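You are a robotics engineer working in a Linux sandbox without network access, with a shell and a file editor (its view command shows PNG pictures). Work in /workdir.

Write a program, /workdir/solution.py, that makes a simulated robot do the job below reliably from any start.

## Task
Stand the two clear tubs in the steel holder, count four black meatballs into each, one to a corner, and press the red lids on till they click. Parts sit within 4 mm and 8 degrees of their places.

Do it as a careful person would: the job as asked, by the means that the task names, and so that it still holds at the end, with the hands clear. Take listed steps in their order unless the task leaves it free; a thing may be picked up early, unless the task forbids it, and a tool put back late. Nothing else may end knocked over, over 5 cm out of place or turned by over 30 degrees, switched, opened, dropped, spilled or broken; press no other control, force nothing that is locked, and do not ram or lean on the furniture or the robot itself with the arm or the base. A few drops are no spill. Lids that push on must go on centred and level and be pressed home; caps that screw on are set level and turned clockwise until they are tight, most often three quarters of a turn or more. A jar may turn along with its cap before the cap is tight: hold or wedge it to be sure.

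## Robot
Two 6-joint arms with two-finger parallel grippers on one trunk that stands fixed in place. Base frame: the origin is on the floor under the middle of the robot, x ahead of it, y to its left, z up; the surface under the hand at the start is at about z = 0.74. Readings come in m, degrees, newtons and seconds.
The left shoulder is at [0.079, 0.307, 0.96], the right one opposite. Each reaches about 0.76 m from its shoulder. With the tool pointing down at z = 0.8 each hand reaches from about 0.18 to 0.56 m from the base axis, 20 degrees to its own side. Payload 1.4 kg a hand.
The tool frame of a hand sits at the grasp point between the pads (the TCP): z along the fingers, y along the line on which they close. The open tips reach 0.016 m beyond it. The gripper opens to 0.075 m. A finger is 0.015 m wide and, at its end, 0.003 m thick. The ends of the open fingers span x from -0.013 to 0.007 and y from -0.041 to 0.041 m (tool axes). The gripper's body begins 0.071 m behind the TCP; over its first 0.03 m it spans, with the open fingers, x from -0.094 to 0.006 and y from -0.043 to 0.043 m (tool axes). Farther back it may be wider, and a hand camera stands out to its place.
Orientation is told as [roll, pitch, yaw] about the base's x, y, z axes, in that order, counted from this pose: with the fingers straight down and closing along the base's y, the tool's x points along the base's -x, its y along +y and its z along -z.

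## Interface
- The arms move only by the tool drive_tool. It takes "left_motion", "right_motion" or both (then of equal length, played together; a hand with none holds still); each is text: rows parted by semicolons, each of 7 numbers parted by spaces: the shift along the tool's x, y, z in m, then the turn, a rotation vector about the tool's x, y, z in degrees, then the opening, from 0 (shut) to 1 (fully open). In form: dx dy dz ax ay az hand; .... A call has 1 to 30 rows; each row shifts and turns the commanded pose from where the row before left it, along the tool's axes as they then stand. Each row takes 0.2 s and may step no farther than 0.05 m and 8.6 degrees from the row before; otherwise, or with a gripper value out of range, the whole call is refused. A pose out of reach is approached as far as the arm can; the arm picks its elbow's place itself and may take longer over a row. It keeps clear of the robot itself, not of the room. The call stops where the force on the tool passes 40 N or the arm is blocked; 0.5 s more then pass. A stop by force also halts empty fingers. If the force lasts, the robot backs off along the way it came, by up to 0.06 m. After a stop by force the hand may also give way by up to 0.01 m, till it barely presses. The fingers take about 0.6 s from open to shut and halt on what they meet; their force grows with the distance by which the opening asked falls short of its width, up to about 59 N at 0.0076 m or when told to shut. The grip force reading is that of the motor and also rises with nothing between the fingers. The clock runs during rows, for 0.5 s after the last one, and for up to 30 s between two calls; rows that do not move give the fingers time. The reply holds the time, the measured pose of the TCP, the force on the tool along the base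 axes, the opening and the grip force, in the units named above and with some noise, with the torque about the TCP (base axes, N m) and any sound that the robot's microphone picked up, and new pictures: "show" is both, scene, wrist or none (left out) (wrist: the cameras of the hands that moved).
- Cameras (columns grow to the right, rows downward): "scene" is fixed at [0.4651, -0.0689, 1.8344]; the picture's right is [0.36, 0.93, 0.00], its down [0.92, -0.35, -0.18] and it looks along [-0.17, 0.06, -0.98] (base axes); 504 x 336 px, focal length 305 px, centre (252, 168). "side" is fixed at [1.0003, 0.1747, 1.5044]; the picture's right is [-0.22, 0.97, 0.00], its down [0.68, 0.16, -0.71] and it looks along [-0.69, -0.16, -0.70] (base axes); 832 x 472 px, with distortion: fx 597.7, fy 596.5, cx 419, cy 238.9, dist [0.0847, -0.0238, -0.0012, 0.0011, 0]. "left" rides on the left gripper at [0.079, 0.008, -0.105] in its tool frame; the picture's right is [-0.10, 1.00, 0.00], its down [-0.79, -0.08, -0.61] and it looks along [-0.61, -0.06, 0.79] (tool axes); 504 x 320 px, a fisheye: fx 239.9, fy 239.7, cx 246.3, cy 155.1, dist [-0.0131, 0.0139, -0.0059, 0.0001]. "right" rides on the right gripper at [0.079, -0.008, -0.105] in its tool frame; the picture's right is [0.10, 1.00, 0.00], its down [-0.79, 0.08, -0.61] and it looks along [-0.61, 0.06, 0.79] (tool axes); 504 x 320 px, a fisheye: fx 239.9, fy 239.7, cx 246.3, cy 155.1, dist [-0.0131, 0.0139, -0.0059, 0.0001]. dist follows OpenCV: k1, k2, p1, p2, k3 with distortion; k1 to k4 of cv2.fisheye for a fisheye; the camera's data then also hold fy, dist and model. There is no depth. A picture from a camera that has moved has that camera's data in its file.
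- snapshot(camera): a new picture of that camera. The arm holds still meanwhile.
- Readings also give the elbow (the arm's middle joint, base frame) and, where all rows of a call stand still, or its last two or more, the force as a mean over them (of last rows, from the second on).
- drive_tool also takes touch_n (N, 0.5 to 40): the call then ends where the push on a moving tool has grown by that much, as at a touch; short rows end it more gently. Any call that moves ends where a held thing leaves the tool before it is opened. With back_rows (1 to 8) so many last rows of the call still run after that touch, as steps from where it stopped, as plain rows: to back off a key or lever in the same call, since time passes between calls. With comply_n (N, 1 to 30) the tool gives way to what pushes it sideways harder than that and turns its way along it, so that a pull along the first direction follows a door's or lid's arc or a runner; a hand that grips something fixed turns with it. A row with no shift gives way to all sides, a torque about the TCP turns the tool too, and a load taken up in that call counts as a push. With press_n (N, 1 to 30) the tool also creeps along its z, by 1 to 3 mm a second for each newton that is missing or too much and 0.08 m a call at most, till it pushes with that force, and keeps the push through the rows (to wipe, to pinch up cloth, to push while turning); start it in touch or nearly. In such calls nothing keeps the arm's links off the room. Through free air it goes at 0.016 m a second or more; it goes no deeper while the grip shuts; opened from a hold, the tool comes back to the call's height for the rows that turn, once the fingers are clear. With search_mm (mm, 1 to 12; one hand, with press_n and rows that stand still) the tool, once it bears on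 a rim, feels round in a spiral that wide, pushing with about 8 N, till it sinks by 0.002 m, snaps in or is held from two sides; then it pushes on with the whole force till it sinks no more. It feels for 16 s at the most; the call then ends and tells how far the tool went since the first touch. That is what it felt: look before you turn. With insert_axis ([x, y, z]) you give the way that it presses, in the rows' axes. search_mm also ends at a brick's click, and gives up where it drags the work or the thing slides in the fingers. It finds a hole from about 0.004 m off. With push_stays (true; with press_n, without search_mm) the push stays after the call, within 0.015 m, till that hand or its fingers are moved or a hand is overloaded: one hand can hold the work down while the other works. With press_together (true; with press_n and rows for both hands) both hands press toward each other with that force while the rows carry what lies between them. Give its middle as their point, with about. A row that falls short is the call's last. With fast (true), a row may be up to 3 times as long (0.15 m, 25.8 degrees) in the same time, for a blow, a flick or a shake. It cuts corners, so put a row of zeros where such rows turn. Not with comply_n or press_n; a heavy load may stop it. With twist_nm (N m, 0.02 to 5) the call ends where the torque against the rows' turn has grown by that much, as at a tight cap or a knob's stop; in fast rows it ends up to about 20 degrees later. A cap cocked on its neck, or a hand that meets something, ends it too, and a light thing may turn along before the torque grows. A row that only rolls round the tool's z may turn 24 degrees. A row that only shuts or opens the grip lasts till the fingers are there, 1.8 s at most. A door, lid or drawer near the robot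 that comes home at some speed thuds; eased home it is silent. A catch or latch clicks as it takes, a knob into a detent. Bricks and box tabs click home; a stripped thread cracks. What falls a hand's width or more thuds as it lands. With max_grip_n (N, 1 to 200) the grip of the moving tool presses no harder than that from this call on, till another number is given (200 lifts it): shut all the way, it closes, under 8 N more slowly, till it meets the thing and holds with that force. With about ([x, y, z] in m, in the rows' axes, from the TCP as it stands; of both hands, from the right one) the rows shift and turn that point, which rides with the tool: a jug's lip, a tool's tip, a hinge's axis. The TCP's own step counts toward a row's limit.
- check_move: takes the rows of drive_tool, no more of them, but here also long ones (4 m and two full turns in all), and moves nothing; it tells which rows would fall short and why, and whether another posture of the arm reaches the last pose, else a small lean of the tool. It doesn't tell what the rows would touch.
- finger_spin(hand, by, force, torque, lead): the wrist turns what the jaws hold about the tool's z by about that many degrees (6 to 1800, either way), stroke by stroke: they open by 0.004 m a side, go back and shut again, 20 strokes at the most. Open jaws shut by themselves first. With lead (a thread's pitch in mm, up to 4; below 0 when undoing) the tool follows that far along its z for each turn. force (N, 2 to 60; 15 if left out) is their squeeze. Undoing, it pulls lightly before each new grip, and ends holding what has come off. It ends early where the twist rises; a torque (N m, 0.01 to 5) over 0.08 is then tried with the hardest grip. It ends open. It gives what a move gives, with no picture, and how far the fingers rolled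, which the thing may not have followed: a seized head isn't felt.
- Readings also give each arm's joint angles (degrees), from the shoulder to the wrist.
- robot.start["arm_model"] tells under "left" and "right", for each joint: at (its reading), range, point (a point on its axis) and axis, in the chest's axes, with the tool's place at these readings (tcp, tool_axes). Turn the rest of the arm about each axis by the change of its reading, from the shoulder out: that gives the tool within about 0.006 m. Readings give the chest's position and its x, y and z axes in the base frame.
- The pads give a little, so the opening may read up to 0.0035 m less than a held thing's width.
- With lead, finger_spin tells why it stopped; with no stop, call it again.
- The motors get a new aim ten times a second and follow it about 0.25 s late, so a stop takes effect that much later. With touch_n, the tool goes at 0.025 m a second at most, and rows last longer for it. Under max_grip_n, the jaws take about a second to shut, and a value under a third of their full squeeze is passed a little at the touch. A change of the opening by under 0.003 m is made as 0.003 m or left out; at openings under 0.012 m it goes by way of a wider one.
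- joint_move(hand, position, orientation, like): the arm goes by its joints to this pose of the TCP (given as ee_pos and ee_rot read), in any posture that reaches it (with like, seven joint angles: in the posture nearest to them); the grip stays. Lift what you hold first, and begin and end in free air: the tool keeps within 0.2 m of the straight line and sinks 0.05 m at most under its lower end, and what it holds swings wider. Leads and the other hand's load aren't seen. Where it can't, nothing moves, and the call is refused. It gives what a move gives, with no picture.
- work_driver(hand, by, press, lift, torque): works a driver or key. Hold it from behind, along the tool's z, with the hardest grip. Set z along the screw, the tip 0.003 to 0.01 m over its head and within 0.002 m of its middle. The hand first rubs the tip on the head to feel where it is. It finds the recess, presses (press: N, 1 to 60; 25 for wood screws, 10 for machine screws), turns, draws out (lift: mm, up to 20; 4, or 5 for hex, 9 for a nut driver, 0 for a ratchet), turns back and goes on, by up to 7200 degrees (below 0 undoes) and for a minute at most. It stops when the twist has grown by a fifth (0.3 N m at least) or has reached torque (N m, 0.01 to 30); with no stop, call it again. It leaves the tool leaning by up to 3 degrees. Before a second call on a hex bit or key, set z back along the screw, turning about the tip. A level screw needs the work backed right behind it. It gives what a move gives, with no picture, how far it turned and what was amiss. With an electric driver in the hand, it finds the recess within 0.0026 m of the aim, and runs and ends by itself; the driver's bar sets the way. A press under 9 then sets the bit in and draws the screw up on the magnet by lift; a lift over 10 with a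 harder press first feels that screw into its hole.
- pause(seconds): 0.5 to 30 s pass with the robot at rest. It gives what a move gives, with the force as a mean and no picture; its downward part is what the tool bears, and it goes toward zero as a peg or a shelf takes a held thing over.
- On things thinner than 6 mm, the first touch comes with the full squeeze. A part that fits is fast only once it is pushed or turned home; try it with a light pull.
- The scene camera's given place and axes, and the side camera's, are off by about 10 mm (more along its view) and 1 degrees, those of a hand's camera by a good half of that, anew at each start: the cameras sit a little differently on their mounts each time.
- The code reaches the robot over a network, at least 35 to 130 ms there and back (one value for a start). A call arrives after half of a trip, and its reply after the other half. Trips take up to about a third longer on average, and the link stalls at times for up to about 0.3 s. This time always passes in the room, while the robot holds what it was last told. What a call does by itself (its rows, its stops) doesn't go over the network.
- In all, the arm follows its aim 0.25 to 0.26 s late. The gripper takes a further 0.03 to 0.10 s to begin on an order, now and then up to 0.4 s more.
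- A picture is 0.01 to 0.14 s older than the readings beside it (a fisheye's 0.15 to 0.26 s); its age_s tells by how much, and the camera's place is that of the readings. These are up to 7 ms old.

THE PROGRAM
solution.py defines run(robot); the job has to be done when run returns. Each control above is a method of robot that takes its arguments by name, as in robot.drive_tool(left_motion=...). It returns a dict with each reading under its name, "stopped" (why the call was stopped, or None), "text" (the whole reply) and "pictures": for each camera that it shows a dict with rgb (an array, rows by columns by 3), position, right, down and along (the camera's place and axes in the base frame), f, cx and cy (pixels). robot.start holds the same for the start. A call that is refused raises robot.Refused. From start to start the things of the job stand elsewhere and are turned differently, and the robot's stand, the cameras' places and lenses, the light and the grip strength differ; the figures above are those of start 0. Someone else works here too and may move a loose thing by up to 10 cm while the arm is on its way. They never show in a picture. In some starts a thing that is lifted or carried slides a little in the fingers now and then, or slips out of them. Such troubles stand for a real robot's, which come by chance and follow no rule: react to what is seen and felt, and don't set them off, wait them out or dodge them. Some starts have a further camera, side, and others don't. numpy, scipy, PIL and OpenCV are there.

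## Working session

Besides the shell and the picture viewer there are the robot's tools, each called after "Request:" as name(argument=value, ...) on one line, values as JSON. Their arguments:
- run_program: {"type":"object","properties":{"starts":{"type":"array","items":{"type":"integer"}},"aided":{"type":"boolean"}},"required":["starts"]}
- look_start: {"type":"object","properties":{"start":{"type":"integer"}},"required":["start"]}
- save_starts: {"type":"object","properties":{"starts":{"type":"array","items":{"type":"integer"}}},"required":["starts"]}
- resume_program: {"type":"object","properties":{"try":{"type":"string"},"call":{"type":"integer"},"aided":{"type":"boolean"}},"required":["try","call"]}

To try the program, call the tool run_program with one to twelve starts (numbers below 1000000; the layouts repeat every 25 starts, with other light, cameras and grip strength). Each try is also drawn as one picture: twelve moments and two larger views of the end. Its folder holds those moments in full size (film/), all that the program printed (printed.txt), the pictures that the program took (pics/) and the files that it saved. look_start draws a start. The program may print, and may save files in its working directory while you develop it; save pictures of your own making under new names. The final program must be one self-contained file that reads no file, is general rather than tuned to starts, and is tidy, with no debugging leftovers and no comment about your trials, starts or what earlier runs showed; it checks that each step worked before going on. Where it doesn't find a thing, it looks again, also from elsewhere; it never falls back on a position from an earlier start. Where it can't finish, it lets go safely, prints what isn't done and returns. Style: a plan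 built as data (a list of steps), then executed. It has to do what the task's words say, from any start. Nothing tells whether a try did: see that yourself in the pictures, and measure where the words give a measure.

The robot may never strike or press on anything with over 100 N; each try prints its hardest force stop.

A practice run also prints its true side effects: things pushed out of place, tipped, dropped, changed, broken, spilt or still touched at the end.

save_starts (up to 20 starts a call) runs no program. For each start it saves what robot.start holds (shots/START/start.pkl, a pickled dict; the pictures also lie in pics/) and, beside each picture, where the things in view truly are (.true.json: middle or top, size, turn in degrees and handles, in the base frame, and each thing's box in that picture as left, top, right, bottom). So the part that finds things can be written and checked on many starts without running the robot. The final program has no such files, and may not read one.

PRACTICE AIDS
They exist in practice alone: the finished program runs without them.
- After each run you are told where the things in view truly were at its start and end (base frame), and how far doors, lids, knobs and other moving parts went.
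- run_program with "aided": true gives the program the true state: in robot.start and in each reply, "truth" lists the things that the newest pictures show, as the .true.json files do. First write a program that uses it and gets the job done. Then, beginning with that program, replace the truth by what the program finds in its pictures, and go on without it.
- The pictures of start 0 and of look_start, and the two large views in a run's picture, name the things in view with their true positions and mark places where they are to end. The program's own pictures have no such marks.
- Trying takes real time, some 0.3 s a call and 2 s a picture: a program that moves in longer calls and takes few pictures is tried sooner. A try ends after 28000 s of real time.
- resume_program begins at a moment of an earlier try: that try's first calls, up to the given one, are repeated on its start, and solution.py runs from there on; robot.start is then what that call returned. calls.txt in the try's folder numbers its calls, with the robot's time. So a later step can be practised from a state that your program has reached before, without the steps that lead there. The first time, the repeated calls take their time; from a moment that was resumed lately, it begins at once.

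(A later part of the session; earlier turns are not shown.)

```bash
mkdir -p /workdir/dev; cd /workdir; cat > dev/data.py <<'E'
import pickle,json,numpy as np,glob,os
def start(i): return pickle.load(open(f'/workdir/shots/{i}/start.pkl','rb'))
def truth(i):
    T={}
    for f in glob.glob(f'/workdir/shots/{i}/pics/*.true.json'):
        for x in json.load(open(f))['things']:
            T[(x['name'],tuple(x['centre']))]=x
    return list(T.values())
def named(t,n): return [x for x in t if n in x['name']]
E
python3 -c "
import sys; sys.path.insert(0,'dev')
from data import *
J=np.array([[.06,.3],[.06,-.3]])
for i in range(25):
    t=truth(i); s=start(i)
    r=lambda p: np.linalg.norm(J-np.array(p[:2]),axis=1)
    f=lambda p:'%.2f/%.2f'%tuple(r(p))
    h=named(t,'holder')
    hs=''
    if h:
        c=np.array(h[0]['centre'][:2]); d=np.array([1,1])*.707*.045
        hs='H %s yaw %d '%(c,h[0]['yaw'])+f(c+d)+' '+f(c-d)
    print(i,hs,'| tub',' '.join(f(x['centre'])+('T' if x['tilt'] else '') for x in named(t,'portion')),'| lid',' '.join(f(x['centre'])+('T' if x['tilt'] else '') for x in named(t,'lid')),'| balls',len(named(t,'ball')),' '.join('%.3f'%v for v in sorted([r(x['centre']).min() for x in named(t,'ball')])[-3:]), 'side' in s['pictures'])
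"
python3 - <<'E'
from PIL import Image
M=Image.new('RGB',(1500,1000))
M.paste(Image.open('/workdir/shots/16/pics/000_side.png'),(0,0))
M.paste(Image.open('/workdir/shots/10/pics/000_side.png'),(0,480))
M.paste(Image.open('/workdir/shots/11/pics/000_scene.png').crop((130,60,460,336)).resize((660,552)),(836,0))
M.paste(Image.open('/workdir/shots/3/pics/000_scene.png').crop((150,0,370,140)).resize((660,420)),(836,560))
M.save('/tmp/a.png')
E
```

```text
0  | tub 0.40/0.50 0.44/0.39 | lid 0.50/0.28 0.60/0.29 | balls 8 0.548 0.591 0.642 True
1 H [ 0.429 -0.047] yaw -135 0.51/0.49 0.51/0.40 | tub 0.40/0.58T 0.39/0.39 | lid 0.45/0.28 0.57/0.31 | balls 8 0.556 0.572 0.649 True
2 H [ 0.429 -0.047] yaw -135 0.51/0.49 0.51/0.40 | tub 0.42/0.55 0.35/0.40 | lid 0.45/0.28 0.57/0.31 | balls 8 0.531 0.560 0.599 True
3 H [ 0.429 -0.189] yaw -135 0.61/0.43 0.62/0.35 | tub 0.49/0.44 0.48/0.32 | lid 0.58/0.20 0.72/0.30 | balls 8 0.517 0.531 0.563 True
4 H [ 0.429 -0.118] yaw -135 0.56/0.45 0.56/0.37 | tub 0.40/0.50 0.43/0.35 | lid 0.51/0.23 0.64/0.27 | balls 8 0.548 0.555 0.586 True
5 H [ 0.429 -0.118] yaw -135 0.56/0.45 0.56/0.37 | tub 0.43/0.47 0.44/0.34 | lid 0.51/0.23 0.64/0.29 | balls 8 0.550 0.556 0.645 True
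6 H [ 0.394 -0.083] yaw -135 0.51/0.44 0.51/0.35 | tub 0.39/0.45 0.39/0.34 | lid 0.47/0.23 0.57/0.22 | balls 8 0.465 0.483 0.529 True
7 H [ 0.394 -0.083] yaw -135 0.51/0.44 0.51/0.35 | tub 0.37/0.51 0.36/0.35 | lid 0.47/0.23 0.59/0.22 | balls 8 0.487 0.521 0.597 True
8 H [ 0.5   -0.118] yaw -135 0.61/0.52 0.61/0.43 | tub 0.45/0.49 0.46/0.38 | lid 0.54/0.29 0.66/0.32 | balls 8 0.556 0.625 0.647 True
9 H [ 0.429 -0.047] yaw -135 0.51/0.49 0.51/0.40 | tub 0.39/0.50 0.40/0.41 | lid 0.45/0.28 0.60/0.33 | balls 8 0.503 0.577 0.581 True
10 H [ 0.5   -0.118] yaw -135 0.61/0.52 0.61/0.43 | tub 0.50/0.52 0.45/0.38 | lid 0.54/0.29 0.69/0.35 | balls 8 0.616 0.628 0.647 True
11 H [0.5   0.023] yaw -135 0.53/0.59 0.51/0.50 | tub 0.42/0.60 0.35/0.50 | lid 0.43/0.38 0.56/0.40 | balls 8 0.577 0.698 0.744 True
12 H [ 0.394 -0.083] yaw -135 0.51/0.44 0.51/0.35 | tub 0.36/0.48 0.39/0.34 | lid 0.47/0.23 0.59/0.23 | balls 8 0.508 0.560 0.614 True
13 H [ 0.535 -0.012] yaw -135 0.58/0.60 0.56/0.51 | tub 0.47/0.60 0.45/0.49 | lid 0.48/0.38 0.70/0.47 | balls 8 0.590 0.615 0.629 True
14 H [ 0.429 -0.189] yaw -135 0.61/0.43 0.62/0.35 | tub 0.48/0.44 0.47/0.29 | lid 0.58/0.20 0.70/0.29 | balls 8 0.555 0.556 0.582 True
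15 H [ 0.465 -0.012] yaw -135 0.52/0.54 0.51/0.45 | tub 0.39/0.56 0.35/0.42 | lid 0.44/0.33 0.56/0.35 | balls 8 0.564 0.630 0.699 True
16 H [ 0.429 -0.047] yaw -135 0.51/0.49 0.51/0.40 | tub 0.41/0.54 0.39/0.39 | lid 0.45/0.28 0.57/0.31 | balls 8 0.488 0.560 0.565 True
17 H [ 0.429 -0.047] yaw -135 0.51/0.49 0.51/0.40 | tub 0.40/0.57 0.39/0.39 | lid 0.49/0.26 0.57/0.31 | balls 8 0.574 0.579 0.613 True
18 H [ 0.465 -0.154] yaw -135 0.61/0.47 0.61/0.39 | tub 0.49/0.45 0.49/0.34 | lid 0.56/0.25 0.70/0.32 | balls 8 0.542 0.571 0.573 True
19 H [ 0.429 -0.047] yaw -135 0.51/0.49 0.51/0.40 | tub 0.39/0.53 0.39/0.39 | lid 0.46/0.29 0.57/0.31 | balls 8 0.531 0.557 0.577 True
20 H [ 0.465 -0.154] yaw -135 0.61/0.47 0.61/0.39 | tub 0.49/0.45 0.48/0.33 | lid 0.56/0.25 0.65/0.29 | balls 8 0.542 0.593 0.655 True
21 H [ 0.465 -0.083] yaw -135 0.56/0.50 0.56/0.42 | tub 0.41/0.54 0.44/0.39 | lid 0.50/0.28 0.62/0.31 | balls 8 0.508 0.579 0.642 True
22 H [ 0.465 -0.083] yaw -135 0.56/0.50 0.56/0.42 | tub 0.44/0.50 0.44/0.39 | lid 0.52/0.28 0.65/0.35 | balls 8 0.554 0.588 0.599 True
23 H [ 0.5   -0.118] yaw -135 0.61/0.52 0.61/0.43 | tub 0.45/0.50 0.47/0.38 | lid 0.54/0.29 0.65/0.35 | balls 8 0.586 0.666 0.692 True
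24 H [ 0.394 -0.083] yaw -135 0.51/0.44 0.51/0.35 | tub 0.37/0.50 0.41/0.34 | lid 0.47/0.23 0.68/0.34 | balls 8 0.515 0.521 0.549 True
```

View /tmp/a.png

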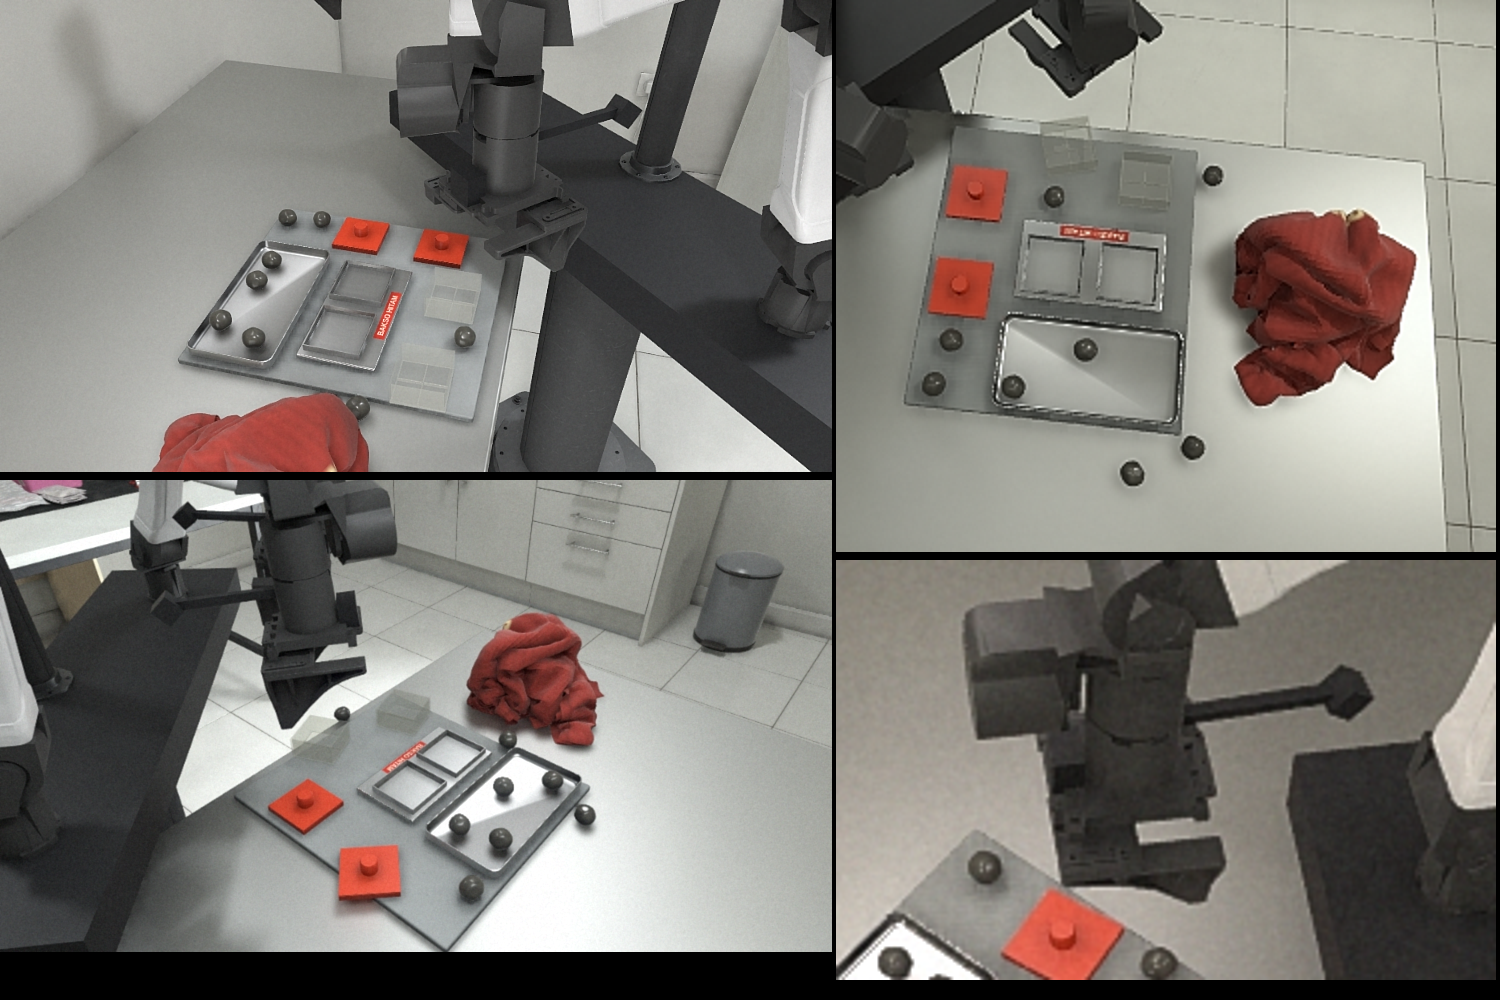

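```bash
cd /workdir; cat > dev/xlib.py <<'E'
import numpy as np, pickle, time
from scipy.spatial.transform import Rotation as Rot
R0=np.diag([-1.,1,-1])
def rpy2R(r): return Rot.from_euler('xyz',r,degrees=True).as_matrix()@R0
def R2rpy(R): return Rot.from_matrix(R@R0).as_euler('xyz',degrees=True)
def down(yaw,pitch=0,roll=0): return rpy2R([roll,-pitch,yaw])
LOG=[]
class X:
    def __init__(s,robot):
        s.r=robot; s.last=robot.start; s.cmd={}; s.g={}
        for h in('left','right'):
            s.cmd[h]=s.read(h); s.g[h]=1.0
        LOG.append(('start',{},robot.start))
    def read(s,h): return np.array(s.last[h+'_ee_pos']),rpy2R(s.last[h+'_ee_rot'])
    def call(s,name,**k):
        r=getattr(s.r,name)(**k); LOG.append((name,k,r))
        if 'left_ee_pos' in r: s.last=r
        return r
    def rows(s,h,p,R,step=.04,ang=8,still=1):
        p0,Ra=s.cmd[h]; rv=Rot.from_matrix(Ra.T@R).as_rotvec(degrees=True)
        n=max(1,int(np.ceil(max(np.linalg.norm(p-p0)/step,np.linalg.norm(rv)/ang))))
        out=[];Rc=Ra
        for i in range(n):
            out.append([*(Rc.T@(p-p0)/n),*(rv/n),s.g[h]]); Rc=Rc@Rot.from_rotvec(rv/n,degrees=True).as_matrix()
        out+= [[0]*6+[s.g[h]]]*still
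        return out
    def go(s,h,p,R,g=None,step=.04,ang=8,still=1,tag='',**k):
        p=np.array(p,float)
        if g is not None: s.g[h]=g
        rows=s.rows(h,p,R,step,ang,still)
        while rows:
            part,rows=rows[:30],rows[30:]
            r=s.call('drive_tool',**{h+'_motion':';'.join(' '.join('%.5f'%v for v in w) for w in part)},**k)
        s.cmd[h]=(p,R)
        q,Q=s.read(h)
        print(tag,h,'t=%.1f'%r['clock'],'cmd',np.round(p,3),'err mm',np.round((q-p)*1e3,1),'rot',np.round(Rot.from_matrix(Q@R.T).as_rotvec(degrees=True),1),'F',r[h+'_wrist_force'],'w',r[h+'_gripper_width'],r[h+'_grasp_force'],r['stopped'] or '')
        return r
    def snap(s,c): return s.call('snapshot',camera=c)
    def save(s): pickle.dump(LOG,open('log.pkl','wb'))
E
cat > dev/x1.py <<'E'
def run(robot):
    x=X(robot)
    try:
        p,R=x.cmd['left']
        x.go('left',[.25,.35,1.0],down(0))
        print(x.last['text'])
        for k in range(2): x.go('left',[.25,.35,1.0],down(0))
        H=np.array([.394,-.083,0])
        x.go('right',[.3,-.2,.95],down(0))
        r=x.snap('right'); print(r['text'], list(r))
        for off,z,yaw,pit in [((0,0),.90,0,0),((0,0),.85,45,0),((.032,.032),.80,45,0),((-.032,-.032),.80,45,0),((-.032,-.032),.80,-45,0),((.032,.032),.80,-45,0),((.032,.032),.83,0,20),((.1,-.05),.85,20,20),((.1,-.05),.87,-45,10),((0,-.1),.87,90,0),((-.044,.129),.83,45,0),((-.122,.051),.83,45,0),((-.122,.051),.805,45,0),((-.123,-.15),.83,11,0),((-.123,-.15),.795,11,0),((-.004,-.217),.80,0,0)]:
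            x.go('right',H+[*off,z],down(yaw,pit))
            x.snap('right')
        print(robot.check_move(right_motion='0.0 0 0.0 0 0 100 1; -0.5 0 0 0 0 0 1'))
        x.go('right',[.25,-.35,.95],down(0))
        x.snap('scene'); x.snap('side')
    finally:
        x.save()
E
cat dev/xlib.py dev/x1.py > solution.py
```

```text
(no output)
```

Request:
run_program(starts=[6], aided=true)

```text
start 6: the program ran to its end; ended at 38 s after 41 calls; force stops 0; side effects: none; picture: runs/003_start6/film.png
truly, at the start (base frame, m): portion tub middle [0.35, 0.046, 0.767], turned -135.0 degrees; boiled meatball middle [0.456, 0.057, 0.753], turned -30.0 degrees; boiled meatball middle [0.357, 0.126, 0.763], turned 47.0 degrees; boiled meatball middle [0.389, -0.305, 0.763], turned -145.0 degrees; boiled meatball middle [0.424, -0.205, 0.764], turned -42.0 degrees; portion tub middle [0.272, -0.032, 0.767], turned -135.0 degrees; boiled meatball middle [0.513, -0.026, 0.763], turned -45.0 degrees; boiled meatball middle [0.508, -0.119, 0.764], turned -13.0 degrees; boiled meatball middle [0.485, -0.168, 0.764], turned 158.0 degrees; boiled meatball middle [0.458, -0.237, 0.764], turned -33.0 degrees; tub lid middle [0.221, -0.139, 0.762], turned -135.0 degrees; tub lid middle [0.271, -0.233, 0.762], turned 11.0 degrees; tub holder middle [0.394, -0.083, 0.759], turned -135.0 degrees; grey work board middle [0.371, -0.117, 0.753], turned -135.0 degrees; red t-shirt middle [0.597, 0.112, 0.784], its own corners (two of the hem, then the upper outer ends) [[0.536, 0.04, 0.743], [0.591, 0.133, 0.742], [0.631, -0.036, 0.752], [0.506, 0.106, 0.741]], the middle of its top edge [0.698, 0.168, 0.745], 12% lying open
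truly, at the end (base frame, m): portion tub middle [0.35, 0.046, 0.767], turned -135.0 degrees; boiled meatball middle [0.456, 0.057, 0.753], turned -29.0 degrees; boiled meatball middle [0.357, 0.125, 0.763], turned 47.0 degrees; boiled meatball middle [0.389, -0.305, 0.763], turned -145.0 degrees; boiled meatball middle [0.424, -0.205, 0.764], turned -42.0 degrees; portion tub middle [0.27, -0.04, 0.767], turned -134.0 degrees; boiled meatball middle [0.513, -0.026, 0.763], turned -45.0 degrees; boiled meatball middle [0.507, -0.119, 0.764], turned -13.0 degrees; boiled meatball middle [0.485, -0.168, 0.764], turned 158.0 degrees; boiled meatball middle [0.458, -0.237, 0.764], turned -33.0 degrees; tub lid middle [0.221, -0.139, 0.762], turned -135.0 degrees; tub lid middle [0.271, -0.233, 0.762], turned 11.0 degrees; grey work board middle [0.371, -0.117, 0.753], turned -135.0 degrees; tub holder middle [0.394, -0.083, 0.759], turned -135.0 degrees
rned by [-25.0, -17.0, 0.0] degrees about the base axes)', 'right hand would fall short': 'row 2 (row 2: joint 4 at its end (1 is at the shoulder); short by 0.069 m and 0.0 degrees; no clear posture reaches the last pose from here; it does with the tool turned by [-25.0, -17.0, 0.0] degrees about the base axes)', 'truth': [{'name': 'portion tub', 'centre': [0.35, 0.046, 0.767], 'size': [0.067, 0.067, 0.034], 'yaw': -135.0, 'tilt': 0, 'foot_top_z': [0.75, 0.784]}, {'name': 'boiled meatball', 'centre': [0.456, 0.057, 0.753], 'size': [0.028, 0.028, 0.026], 'yaw': -29.0, 'tilt': 64, 'foot_top_z': [0.729, 0.776]}, {'name': 'boiled meatball', 'centre': [0.357, 0.125, 0.763], 'size': [0.028, 0.028, 0.026], 'yaw': 47.0, 'tilt': 0, 'foot_top_z': [0.75, 0.776]}, {'name': 'boiled meatball', 'centre': [0.389, -0.305, 0.763], 'size':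 [0.028, 0.028, 0.026], 'yaw': -145.0, 'tilt': 0, 'foot_top_z': [0.75, 0.776]}, {'name': 'boiled meatball', 'centre': [0.424, -0.205, 0.764], 'size': [0.028, 0.028, 0.026], 'yaw': -42.0, 'tilt': 0, 'foot_top_z': [0.751, 0.777]}, {'name': 'portion tub', 'centre': [0.27, -0.04, 0.767], 'size': [0.067, 0.067, 0.034], 'yaw': -134.0, 'tilt': 0, 'foot_top_z': [0.75, 0.784]}, {'name': 'boiled meatball', 'centre': [0.513, -0.026, 0.763], 'size': [0.028, 0.028, 0.026], 'yaw': -45.0, 'tilt': 0, 'foot_top_z': [0.75, 0.776]}, {'name': 'boiled meatball', 'centre': [0.507, -0.119, 0.764], 'size': [0.028, 0.028, 0.026], 'yaw': -13.0, 'tilt': 0, 'foot_top_z': [0.751, 0.777]}, {'name': 'boiled meatball', 'centre': [0.485, -0.168, 0.764], 'size': [0.028, 0.028, 0.026], 'yaw': 158.0, 'tilt': 0, 'foot_top_z': [0.751, 0.777]}, {'name': 'boiled meatball', 'centre': [0.458, -0.237, 0.764], 'size': [0.028, 0.028, 0.026], 'yaw': -33.0, 'tilt': 0, 'foot_top_z': [0.751, 0.777]}, {'name': 'tub lid', 'centre': [0.221, -0.139, 0.762], 'size': [0.072, 0.072, 0.025], 'yaw': -135.0, 'tilt': 0, 'foot_top_z': [0.75, 0.775]}, {'name': 'tub lid', 'centre': [0.271, -0.233, 0.762], 'size': [0.072, 0.072, 0.025], 'yaw': 11.0, 'tilt': 0, 'foot_top_z': [0.75, 0.775]}, {'name': 'grey work board', 'centre': [0.371, -0.117, 0.753], 'size': [0.34, 0.38, 0.026], 'yaw': -135.0, 'tilt': 0, 'foot_top_z': [0.74, 0.766]}, {'name': 'tub holder', 'centre': [0.394, -0.083, 0.759], 'size': [0.19, 0.105, 0.018], 'yaw': -135.0, 'tilt': 0, 'foot_top_z': [0.75, 0.768]}], 'pictures': {}}
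 right t=38.2 cmd [ 0.25 -0.35  0.95] err mm [ 9.  -2.2  1.2] rot [-1.4 -1.  -0.4] F [2.8, 0.3, 0.8] w 0.075 0.0
```

```bash
cd /workdir; ls runs/003_start6 runs/003_start6/pics | head -40; cut -c1-260 runs/003_start6/printed.txt; python3 - <<'E'
from PIL import Image
import glob
fs=sorted(glob.glob('/workdir/runs/003_start6/pics/*right.png'))[-16:]
M=Image.new('RGB',(504*4,320*4))
for j,f in enumerate(fs): M.paste(Image.open(f),(j%4*504,j//4*320))
M.save('/tmp/a.png')
E
```

```text
runs/003_start6:
calls.txt
film
film.png
log.pkl
pics
printed.txt
solution.py

runs/003_start6/pics:
000_left.json
000_left.png
000_right.json
000_right.png
000_scene.json
000_scene.png
000_side.json
000_side.png
006_right.json
006_right.png
008_right.json
008_right.png
010_right.json
010_right.png
012_right.json
012_right.png
015_right.json
015_right.png
017_right.json
017_right.png
019_right.json
019_right.png
022_right.json
022_right.png
024_right.json
024_right.png
026_right.json
026_right.png
029_right.json
029_right.png
 left t=2.4 cmd [0.25 0.35 1.  ] err mm [ 1.9  3.2 -6.9] rot [1.2 0.5 1. ] F [0.5, 0.0, -0.9] w 0.075 0.1 
clock: 2.4
left_ee_pos: [0.2519, 0.3532, 0.9931]
left_ee_rot: [1.2, 0.5, 1.0]
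left_wrist_force: [0.5, 0.0, -0.9]
left_wrist_torque: [0.07, -0.01, 0.04]
left_gripper_width: 0.075
left_grasp_force: 0.1
left_joint angles: [-12.0, -6.3, 0.0, 107.7, 78.9, 91.2, -11.0]
left_elbow: [0.051, 0.2981, 1.222]
right_ee_pos: [0.2954, -0.263, 1.0269]
right_ee_rot: [1.0, -0.7, 0.4]
right_wrist_force: [-0.2, 0.2, 0.3]
right_wrist_torque: [0.0, 0.0, -0.05]
right_gripper_width: 0.075
right_grasp_force: 0.0
right_joint angles: [7.1, 2.2, 0.0, 91.5, 85.5, 89.1, 6.7]
right_elbow: [0.09, -0.296, 1.2239]
left joints allow a turn about the tool's z of: [110.0, -140.0]
chest position: [0.0002, -0.0, 0.9598]
chest axes: [[1.0, 0.0, 0.0], [0.0, 1.0, 0.0], [0.0, 0.0, 1.0]]
 left t=3.4 cmd [0.25 0.35 1.  ] err mm [ 1.6  3.2 -6.7] rot [1.1 0.6 0.5] F [0.0, -0.1, -0.8] w 0.075 0.1 
 left t=4.3 cmd [0.25 0.35 1.  ] err mm [ 1.7  3.2 -6.6] rot [1.1 0.6 0.5] F [0.1, -0.5, -0.8] w 0.075 0.1 
 right t=5.7 cmd [ 0.3  -0.2   0.95] err mm [-1.  -0.3  7.6] rot [ 1.2 -0.2  0.5] F [0.4, -0.5, 1.0] w 0.075 0.2 
taken ['stopped', 'text', 'taken', 'truth', 'pictures']
 right t=7.3 cmd [ 0.394 -0.083  0.9  ] err mm [0.1 1.3 2.5] rot [ 1.6 -0.7  0.6] F [-3.0, -2.4, -1.4] w 0.075 0.2 
 right t=9.3 cmd [ 0.394 -0.083  0.85 ] err mm [ 1.1  0.9 11.5] rot [ 1.3 -0.1 -1.6] F [0.5, 0.3, 0.6] w 0.075 0.0 
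 right t=10.5 cmd [ 0.426 -0.051  0.8  ] err mm [-1.6 -2.5  3.8] rot [ 1.   0.4 -0.3] F [-3.4, -2.5, -0.4] w 0.075 0.0 
 right t=11.9 cmd [ 0.362 -0.115  0.8  ] err mm [-9.   1.1 -7.4] rot [-0.6  2.6 -0.5] F [1.3, 2.1, -1.3] w 0.075 0.1 
 right t=15.1 cmd [ 0.362 -0.115  0.8  ] err mm [-7.8  1.4 -6.2] rot [-0.3  2.6  1.7] F [3.2, 1.2, -0.9] w 0.075 0.1 
 right t=16.5 cmd [ 0.426 -0.051  0.8  ] err mm [4.3 1.1 6.3] rot [ 1.7 -1.3  0.5] F [-3.7, -1.8, -0.1] w 0.075 0.0 
 right t=18.7 cmd [ 0.426 -0.051  0.83 ] err mm [ -4.   -1.9 -10.6] rot [-0.2  2.5 -1.4] F [2.9, 1.5, 0.0] w 0.075 0.1 
 right t=20.1 cmd [ 0.494 -0.133  0.85 ] err mm [ 1.9 -1.9  0.2] rot [-0.4 -1.2 -1.9] F [-1.2, -1.3, -0.2] w 0.075 0.0 
 right t=22.7 cmd [ 0.494 -0.133  0.87 ] err mm [-1.6  5.7  7.6] rot [ 1.1 -1.   1.8] F [-4.5, -2.6, -0.2] w 0.075 0.0 
 right t=26.9 cmd [ 0.394 -0.183  0.87 ] err mm [-1.1 -6.4 -5.7] rot [-1.9  1.4 -1.6] F [2.6, 0.4, -0.3] w 0.075 0.0 
 right t=29.1 cmd [0.35  0.046 0.83 ] err mm [4.  0.1 6.9] rot [ 0.7 -1.5  1.2] F [-2.9, -4.3, -0.6] w 0.075 0.0 
 right t=30.5 cmd [ 0.272 -0.032  0.83 ] err mm [ 0.  -8.1 -4.4] rot [-2.4  1.1  0.5] F [2.7, 2.1, -0.2] w 0.075 0.0 
 right t=31.6 cmd [ 0.272 -0.032  0.805] err mm [ 5.1 -1.2  9.1] rot [-0.1 -0.8  0.5] F [1.6, -0.5, 0.1] w 0.075 0.0 
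 right t=33.6 cmd [ 0.271 -0.233  0.83 ] err mm [-1.4 -0.3  0.5] rot [-1.   1.2 -0.7] F [2.6, 1.5, -0.4] w 0.075 0.1 
 right t=34.6 cmd [ 0.271 -0.233  0.795] err mm [-0.3  0.3  6.3] rot [-0.7 -0.  -0.6] F [-0.3, -0.2, 0.8] w 0.075 0.1 
 right t=36.2 cmd [ 0.39 -0.3   0.8 ] err mm [ 2.4 -1.4  3.3] rot [-1.  -1.6 -0.5] F [-3.0, 1.3, -0.5] w 0.075 0.1 
{'stopped': None, 'text': 'right hand would fall short: row 2 (row 2: joint 4 at its end (1 is at the shoulder); short by 0.069 m and 0.0 degrees; no clear posture reaches the last pose from here; it does with the tool turned by [-25.0, -17.0, 0.0] degrees abo
 right t=38.2 cmd [ 0.25 -0.35  0.95] err mm [ 9.  -2.2  1.2] rot [-1.4 -1.  -0.4] F [2.8, 0.3, 0.8] w 0.075 0.0 
```

View /tmp/a.png

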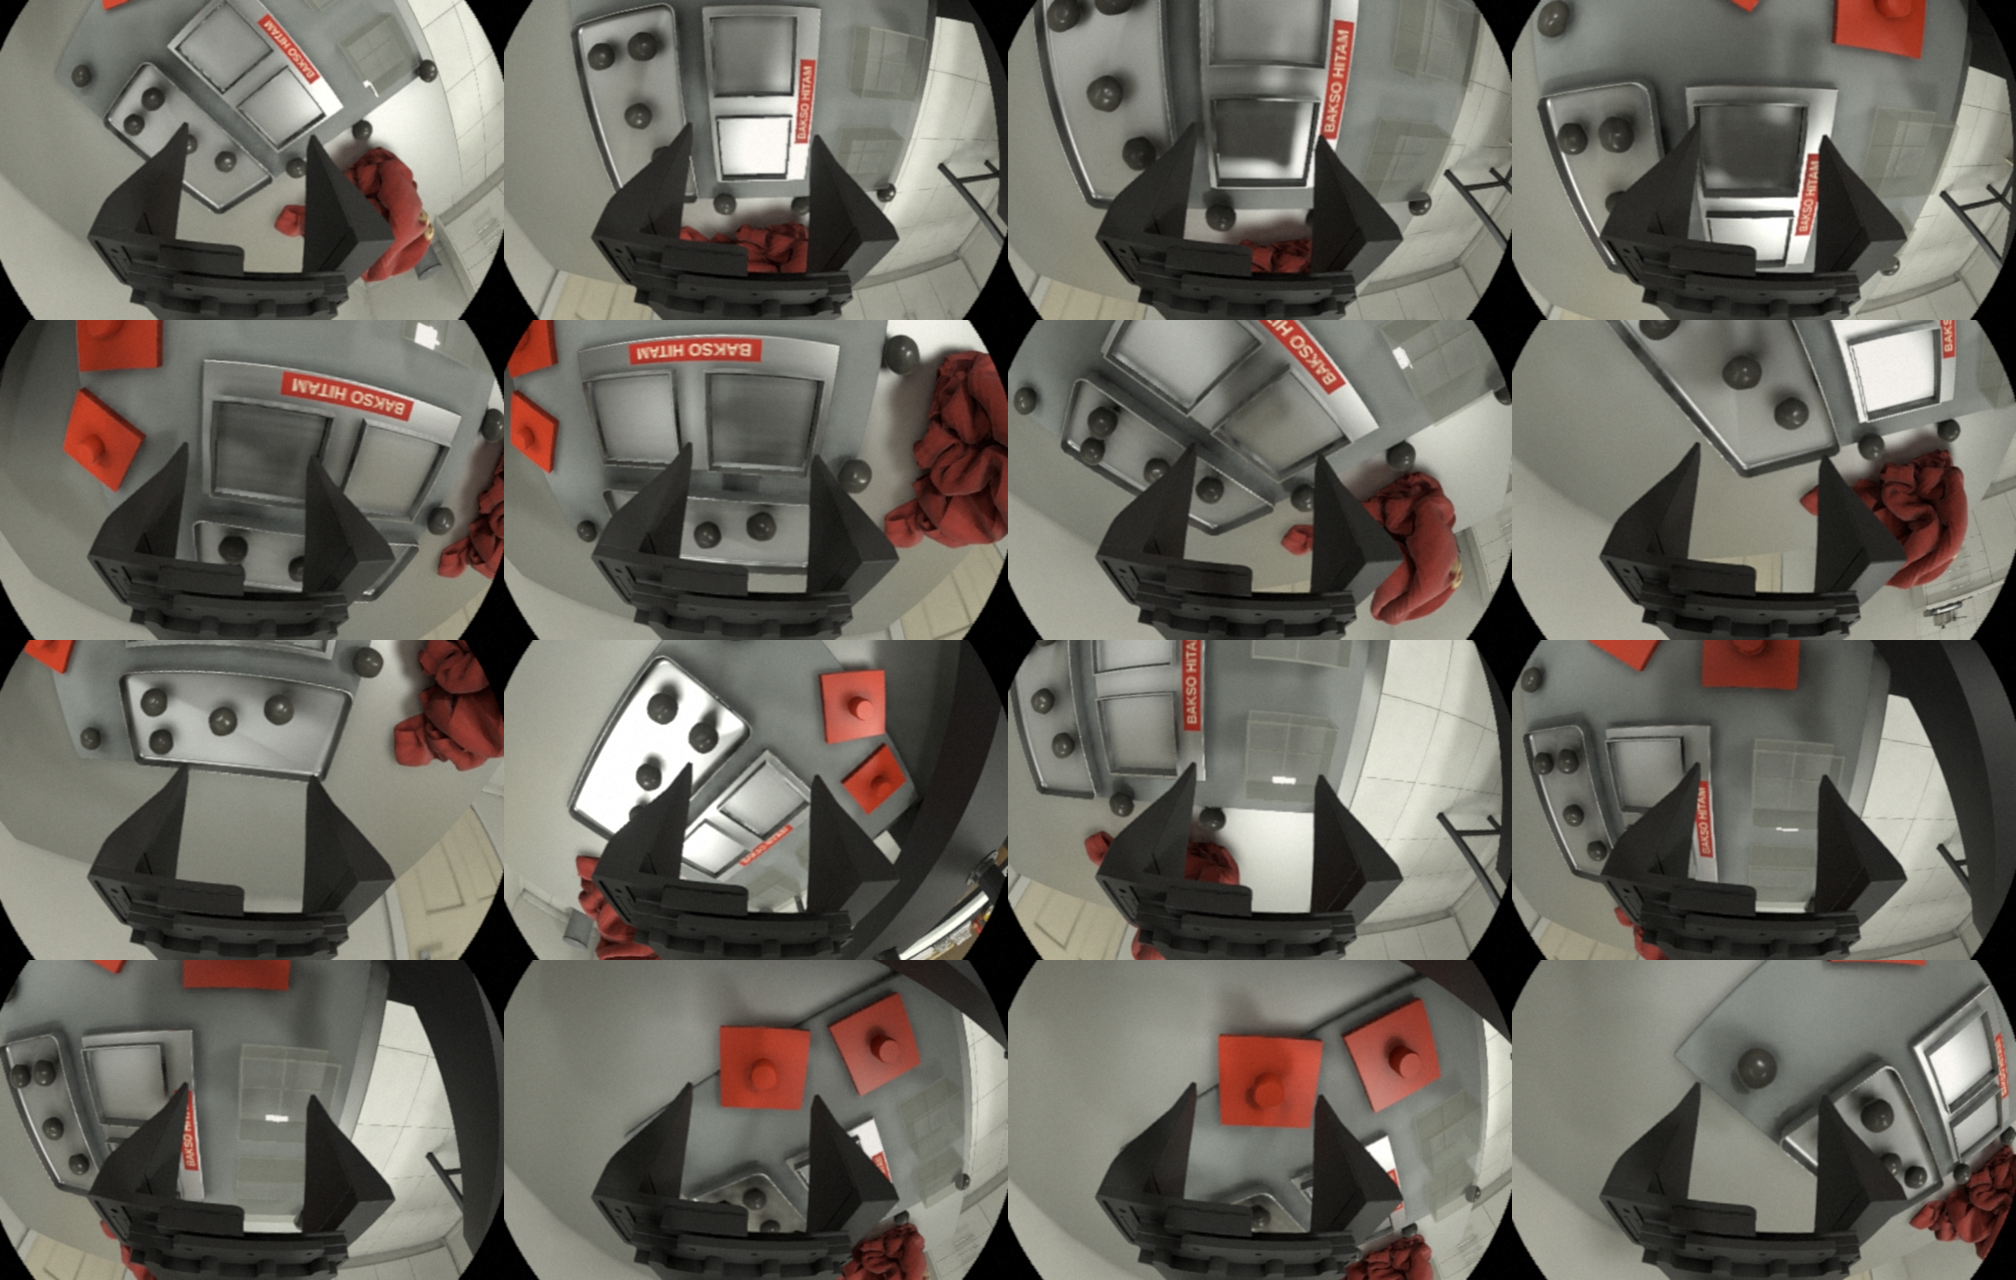

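```bash
cd /workdir; cat > dev/geo.py <<'E'
import numpy as np, cv2, pickle, sys
from scipy.spatial.transform import Rotation as Rot
R0=np.diag([-1.,1,-1])
def rpy2R(r): return Rot.from_euler('xyz',r,degrees=True).as_matrix()@R0
def T_(R=np.eye(3),p=(0,0,0)):
    T=np.eye(4);T[:3,:3]=R;T[:3,3]=p;return T
def Rz(a): return Rot.from_euler('z',a,degrees=True).as_matrix()
def tf(T,P): return np.asarray(P)@T[:3,:3].T+T[:3,3]
def inv(T): return T_(T[:3,:3].T,-T[:3,:3].T@T[:3,3])
def ex(v): return T_(Rot.from_rotvec(v[3:]).as_matrix(),v[:3])
def lg(T): return np.r_[T[:3,3],Rot.from_matrix(T[:3,:3]).as_rotvec()]
def camT(p):
    R=np.array([p['right'],p['down'],p['along']]).T
    u,_,v=np.linalg.svd(R); return T_(u@v,p['position'])
def proj(p,C):
    x,y,z=C[...,0],C[...,1],C[...,2]; k=p.get('dist')
    if p.get('model')=='fisheye':
        r=np.hypot(x,y)+1e-12; t=np.arctan2(r,z); t2=t*t
        s=t*(1+t2*(k[0]+t2*(k[1]+t2*(k[2]+t2*k[3]))))/r; a,b=x*s,y*s
    else:
        a,b=x/z,y/z
        if k is not None:
            r2=a*a+b*b; s=1+r2*(k[0]+r2*(k[1]+r2*k[4]))
            a,b=a*s+2*k[2]*a*b+k[3]*(r2+2*a*a),b*s+k[2]*(r2+2*b*b)+2*k[3]*a*b
    return np.stack([p['cx']+p['f']*a,p['cy']+p.get('fy',p['f'])*b],-1)
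def rect(p,Tc,F,xr,yr,z,res=.0005):
    X,Y=np.meshgrid(np.arange(*xr,res),np.arange(yr[1],yr[0],-res))
    uv=proj(p,tf(inv(Tc)@F,np.stack([X,Y,X*0+z],-1))).astype(np.float32)
    return cv2.remap(p['rgb'],uv[...,0],uv[...,1],cv2.INTER_CUBIC)
def load(run):
    L=pickle.load(open(f'/workdir/runs/{run}/log.pkl','rb')); out=[]; last=None
    for n,k,r in L:
        if 'left_ee_pos' in r: last=r
        for c,p in r.get('pictures',{}).items(): out.append((c,p,last))
    return L,out
def tool(r,h): return T_(rpy2R(r[h+'_ee_rot']),r[h+'_ee_pos'])
def save(f,ims,cols):
    h=max(i.shape[0] for i in ims);w=max(i.shape[1] for i in ims)
    M=np.zeros(((len(ims)+cols-1)//cols*h,cols*w,3),np.uint8)
    for j,i in enumerate(ims): M[j//cols*h:j//cols*h+i.shape[0],j%cols*w:j%cols*w+i.shape[1]]=i
    cv2.imwrite(f,M[...,::-1])
class Arm:
    def __init__(s,m):
        k=[0,1,3,4,5,6]; s.at=np.radians(m['at'])[k]; s.pt=np.array(m['point'])[k]+[0,0,.96]; s.ax=np.array(m['axis'])[k]; s.ax/=np.linalg.norm(s.ax,axis=1)[:,None]
        R=np.array(m['tool_axes']).T;u,_,v=np.linalg.svd(R); s.T=T_(u@v,np.array(m['tcp'])+[0,0,.96]); s.rng=np.radians(m['range'])[k]
    def fk(s,q,jac=False):
        T=np.eye(4);A=[];P=[]
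        for a,p,d in zip(s.ax,s.pt,q-s.at):
            A.append(T[:3,:3]@a);P.append(tf(T,p))
            R=Rot.from_rotvec(a*d).as_matrix();T=T@T_(R,p-R@p)
        T=T@s.T
        if jac: A=np.array(A);return T,np.vstack([np.cross(A,T[:3,3]-np.array(P)).T,A.T])
        return T
    def ik(s,G,q):
        for i in range(30):
            T,J=s.fk(q,True); e=np.r_[G[:3,3]-T[:3,3],Rot.from_matrix(G[:3,:3]@T[:3,:3].T).as_rotvec()]
            q=q+np.linalg.solve(J.T@J+1e-6*np.eye(6),J.T@e)
        return q
def qof(r,h): return np.radians(r[h+'_joint angles'])[[0,1,3,4,5,6]]
np.set_printoptions(precision=2,suppress=True,linewidth=200)
E
cat > /tmp/t.py <<'E'
import sys; sys.path.insert(0,'/workdir/dev')
from geo import *
L,P=load('003_start6')
A=Arm(L[0][2]['arm_model']['right'])
C=tool(L[0][2],'right'); qp=qof(L[0][2],'right')
for n,k,r in L[1:]:
    if 'right_motion' in k and n=='drive_tool':
        for w in k['right_motion'].split(';'):
            w=np.array(w.split(),float); C=C@T_(Rot.from_rotvec(w[3:6],degrees=True).as_matrix(),w[:3])
        q=qof(r,'right'); qc=A.ik(C,q)
        print('q',np.degrees(q).round(0),'moved',np.degrees(q-qp).round(0),'err',np.degrees(q-qc).round(1),'fk',(lg(inv(A.fk(q))@tool(r,'right'))[:3]*1e3).round(1)); qp=q
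for c,p,r in P:
    if c=='right': print((lg(inv(tool(r,c))@camT(p))*[1e3,1e3,1e3,57.3,57.3,57.3]),end='')
F=T_(Rz(-135),[.394,-.083,0])
ims=[]
for c,p,r in [x for x in P if x[0]=='right'][2:14]:
    im=rect(p,camT(p),F,(-.12,.12),(-.09,.09),.755)
    cv2.rectangle(im,(50,75),(430,285),(0,255,0),1); ims.append(im)
save('/tmp/a.png',ims,4)
E
python3 /tmp/t.py
```

```text
q [ 19.   6. 104.  70.  89.  18.] moved [ 12.   4.  12. -15.  -0.  12.] err [-0.5 -0.9 -0.7  1.1 -1.  -1. ] fk [-0.3  0.2 -0.2]
q [30. 37. 72. 69. 89. 29.] moved [ 11.  31. -31.  -1.   0.  11.] err [-0.1 -1.4  1.5 -1.6 -1.  -0.8] fk [-0.2 -0.2  0.1]
q [ 34.  41.  76.  63.  89. -10.] moved [  4.   4.   3.  -6.   0. -39.] err [-0.5 -1.2 -0.8  1.2 -1.   1. ] fk [-0.3 -0.2 -0.1]
q [ 35.  56.  63.  61.  89. -10.] moved [  1.  15. -13.  -1.   0.  -0.] err [-0.5 -1.4  1.7 -0.6 -1.  -0.2] fk [ 0.1 -0.1  0.1]
q [ 33.  39.  97.  47.  89. -11.] moved [ -1. -16.  34. -15.   0.  -1.] err [ 0.4  1.8 -0.5  1.3 -0.9  0.8] fk [ 0.  -0.  -0.2]
q [ 25.  34. 106.  43.  89.  68.] moved [-8. -5.  9. -4.  0. 80.] err [ 0.4  1.9 -1.   1.6 -0.8 -1.3] fk [-0.   0.2 -0.3]
q [28. 48. 78. 53. 89. 73.] moved [  3.  14. -28.  10.  -0.   4.] err [-0.4 -1.3  1.  -1.6 -0.9 -0.9] fk [-0.1  0.2 -0.2]
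q [ 35.  38.  90.  38. 100.  35.] moved [  7.  -9.  12. -15.  11. -38.] err [-0.4  1.9 -0.9  1.4 -1.   1.3] fk [ 0.2 -0.2  0.2]
q [21. 38. 84. 37. 92.  2.] moved [-14.  -1.  -5.  -1.  -9. -32.] err [ 0.  -0.6  1.2 -1.6  1.3  1.5] fk [ 0.1  0.  -0.1]
q [20. 46. 63. 65. 98. 63.] moved [ -1.   8. -21.  28.   7.  60.] err [ 0.5 -1.6  1.3 -1.2 -0.7 -1.2] fk [ 0.2  0.2 -0.8]
q [ 25.  28.  97.  57.  91. -63.] moved [   5.  -18.   34.   -8.   -7. -126.] err [-0.4  1.9 -1.   1.3  1.1  1.3] fk [0.  0.2 0.2]
q [50. 57. 53. 69. 91.  3.] moved [ 24.  29. -44.  11.  -0.  66.] err [ 0.  -1.5  1.1 -1.1  0.6 -1.3] fk [-0.  -0.4 -0.4]
q [50. 34. 98. 51. 91.  5.] moved [  1. -23.  45. -17.   0.   2.] err [-0.4  1.5 -0.8  1.8  0.6 -0.9] fk [ 0.3 -0.4 -0.2]
q [ 51.  34. 100.  46.  91.   5.] moved [ 0.  0.  2. -5.  0.  0.] err [-0.3 -0.9 -0.9  1.4  0.6 -0.9] fk [-0.1 -0.6 -0.2]
q [ 17.  10. 130.  41.  91.   6.] moved [-34. -23.  30.  -5.   0.   2.] err [ 0.3  1.  -1.   1.5  0.7  1. ] fk [ 0.   0.3 -0.1]
q [ 17.  14. 134.  33.  91.   6.] moved [ 0.  4.  4. -9.  0.  0.] err [ 0.4 -1.  -0.6  1.8  0.7  1. ] fk [0.4 0.1 0.2]
q [  0.  32. 105.  41.  91.   1.] moved [-17.  18. -28.   8.   0.  -6.] err [ 0.2 -1.3  1.  -1.3  1.   0.7] fk [ 0.1 -0.3 -0. ]
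q [-11.  -6. 117.  68.  91. -11.] moved [-12. -38.  11.  27.   0. -12.] err [ 0.7  0.8 -1.1 -1.   1.2  1.1] fk [ 0.2  0.  -0.1]
[  78.82   -8.14 -103.03  -30.49  -27.69   81.1 ][  78.93   -7.96 -102.87  -30.5   -27.76   81.12][  78.97   -8.27 -103.54  -30.49  -27.71   81.08][  79.07   -8.63 -103.04  -30.58  -27.69   80.96][  79.28   -8.1  -103.01  -30.57  -27.71   81.08][  78.89   -8.61 -102.66  -30.62  -27.79   81.01][  78.97   -7.5  -102.9   -30.53  -27.79   81.24][  79.2    -8.06 -102.95  -30.46  -27.8    81.02][  79.21   -8.18 -102.75  -30.62  -27.64   80.99][  79.71   -8.43 -103.11  -30.67  -27.51   80.94][  79.03   -7.82 -102.72  -30.44  -27.79   81.15][  79.28   -8.3  -103.16  -30.62  -27.62   81.01][  78.98   -7.92 -103.07  -30.54  -27.62   81.17][  78.78   -7.96 -102.35  -30.71  -27.79   81.06][  79.     -7.95 -103.02  -30.6   -27.71   81.05][  79.14   -7.95 -102.8   -30.5   -27.71   81.05][  78.49   -8.03 -102.87  -30.69  -27.8    81.03][  79.3    -7.92 -103.03  -30.49  -27.58   81.13]
```

View /tmp/a.png

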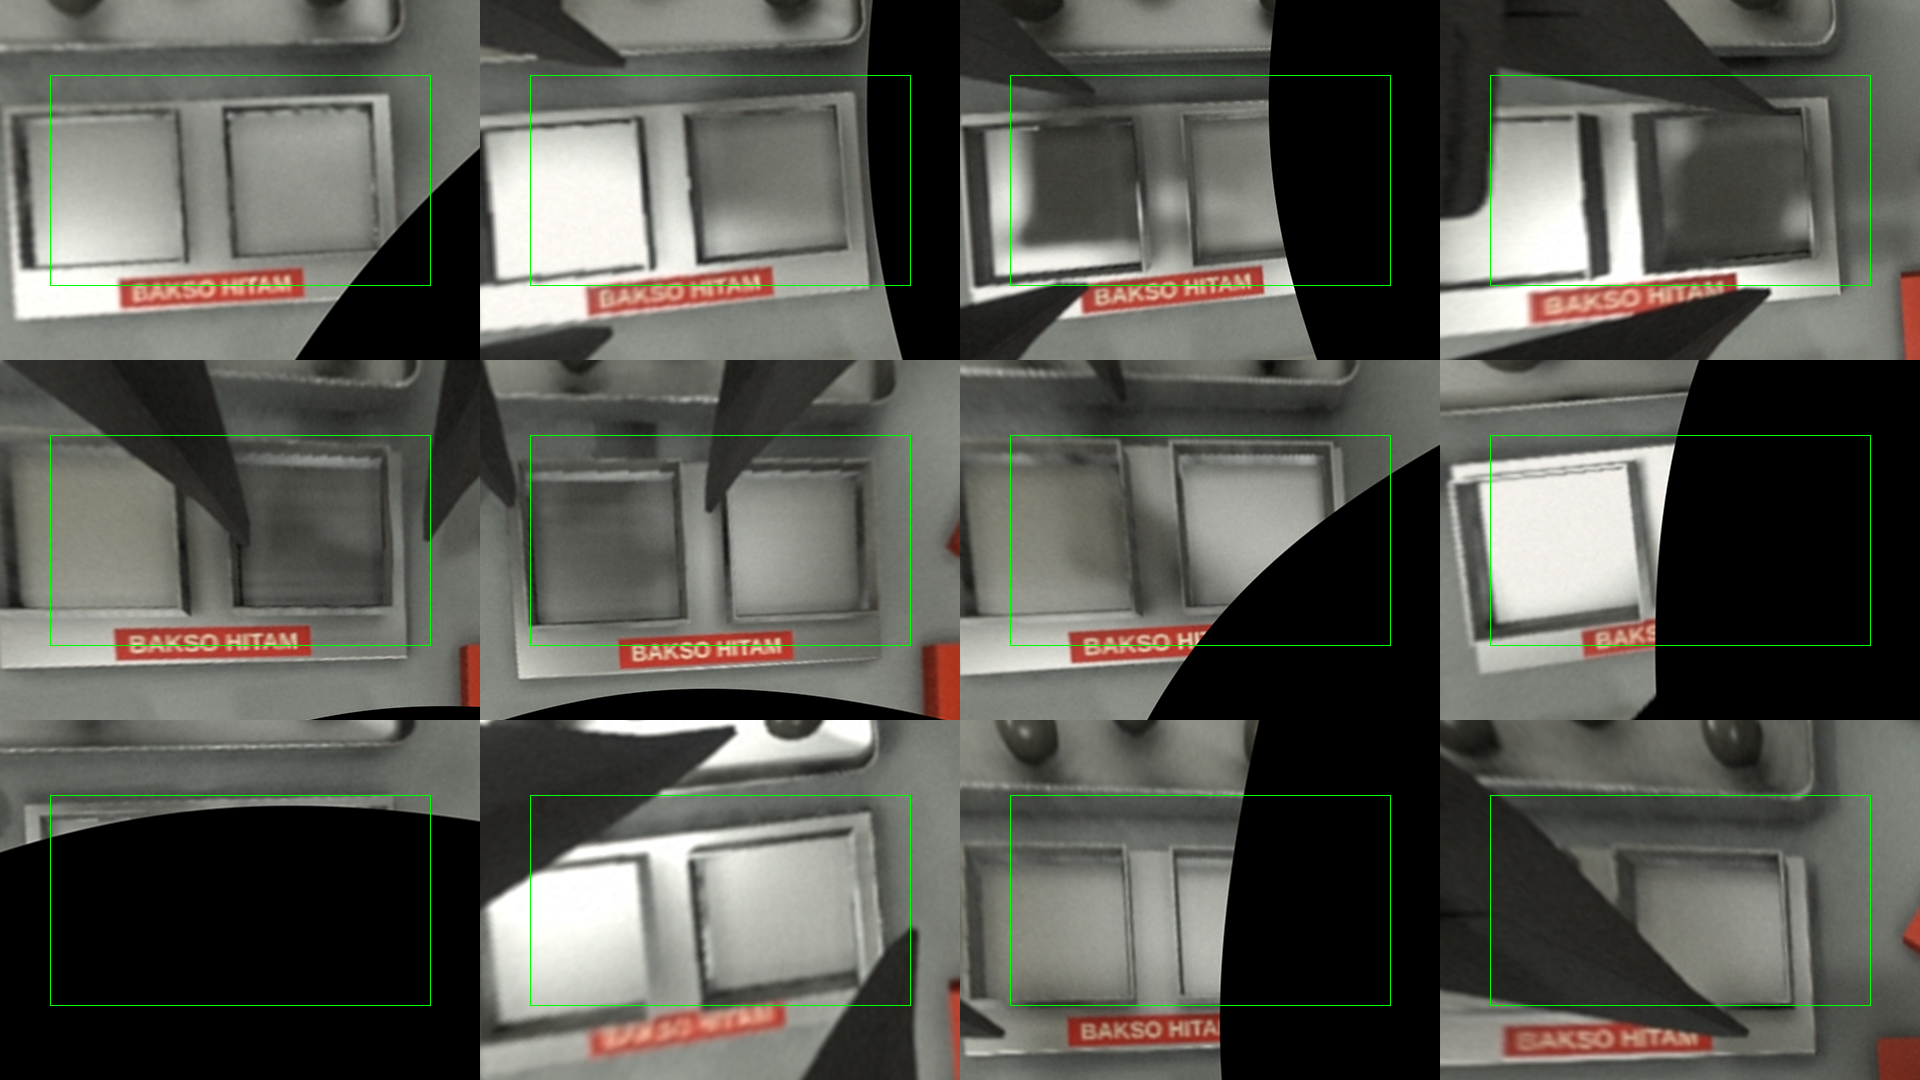

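```bash
cd /workdir; cat > /tmp/t.py <<'E'
import sys; sys.path.insert(0,'/workdir/dev')
from geo import *
L,P=load('003_start6')
Rr=[x for x in P if x[0]=='right'][2:]
def z(im,x0,y0,w,h,s):
    o=cv2.resize(im[y0:y0+h,x0:x0+w],None,fx=s,fy=s,interpolation=cv2.INTER_CUBIC)
    for x in range((x0+19)//20*20,x0+w,20): cv2.putText(o,str(x),(int((x-x0)*s),12),0,.4,(0,255,0)); cv2.line(o,(int((x-x0)*s),0),(int((x-x0)*s),20),(0,255,0))
    for y in range((y0+19)//20*20,y0+h,20): cv2.putText(o,str(y),(0,int((y-y0)*s)),0,.4,(0,255,0)); cv2.line(o,(0,int((y-y0)*s)),(20,int((y-y0)*s)),(0,255,0))
    return o
save('/tmp/a.png',[z(Rr[5][1]['rgb'],60,0,300,200,3),z(Rr[3][1]['rgb'],100,70,300,200,3),z(Rr[10][1]['rgb'],190,40,180,120,5),z(Rr[14][1]['rgb'],190,50,180,120,5)],2)
E
python3 /tmp/t.py
```

```text
(no output)
```

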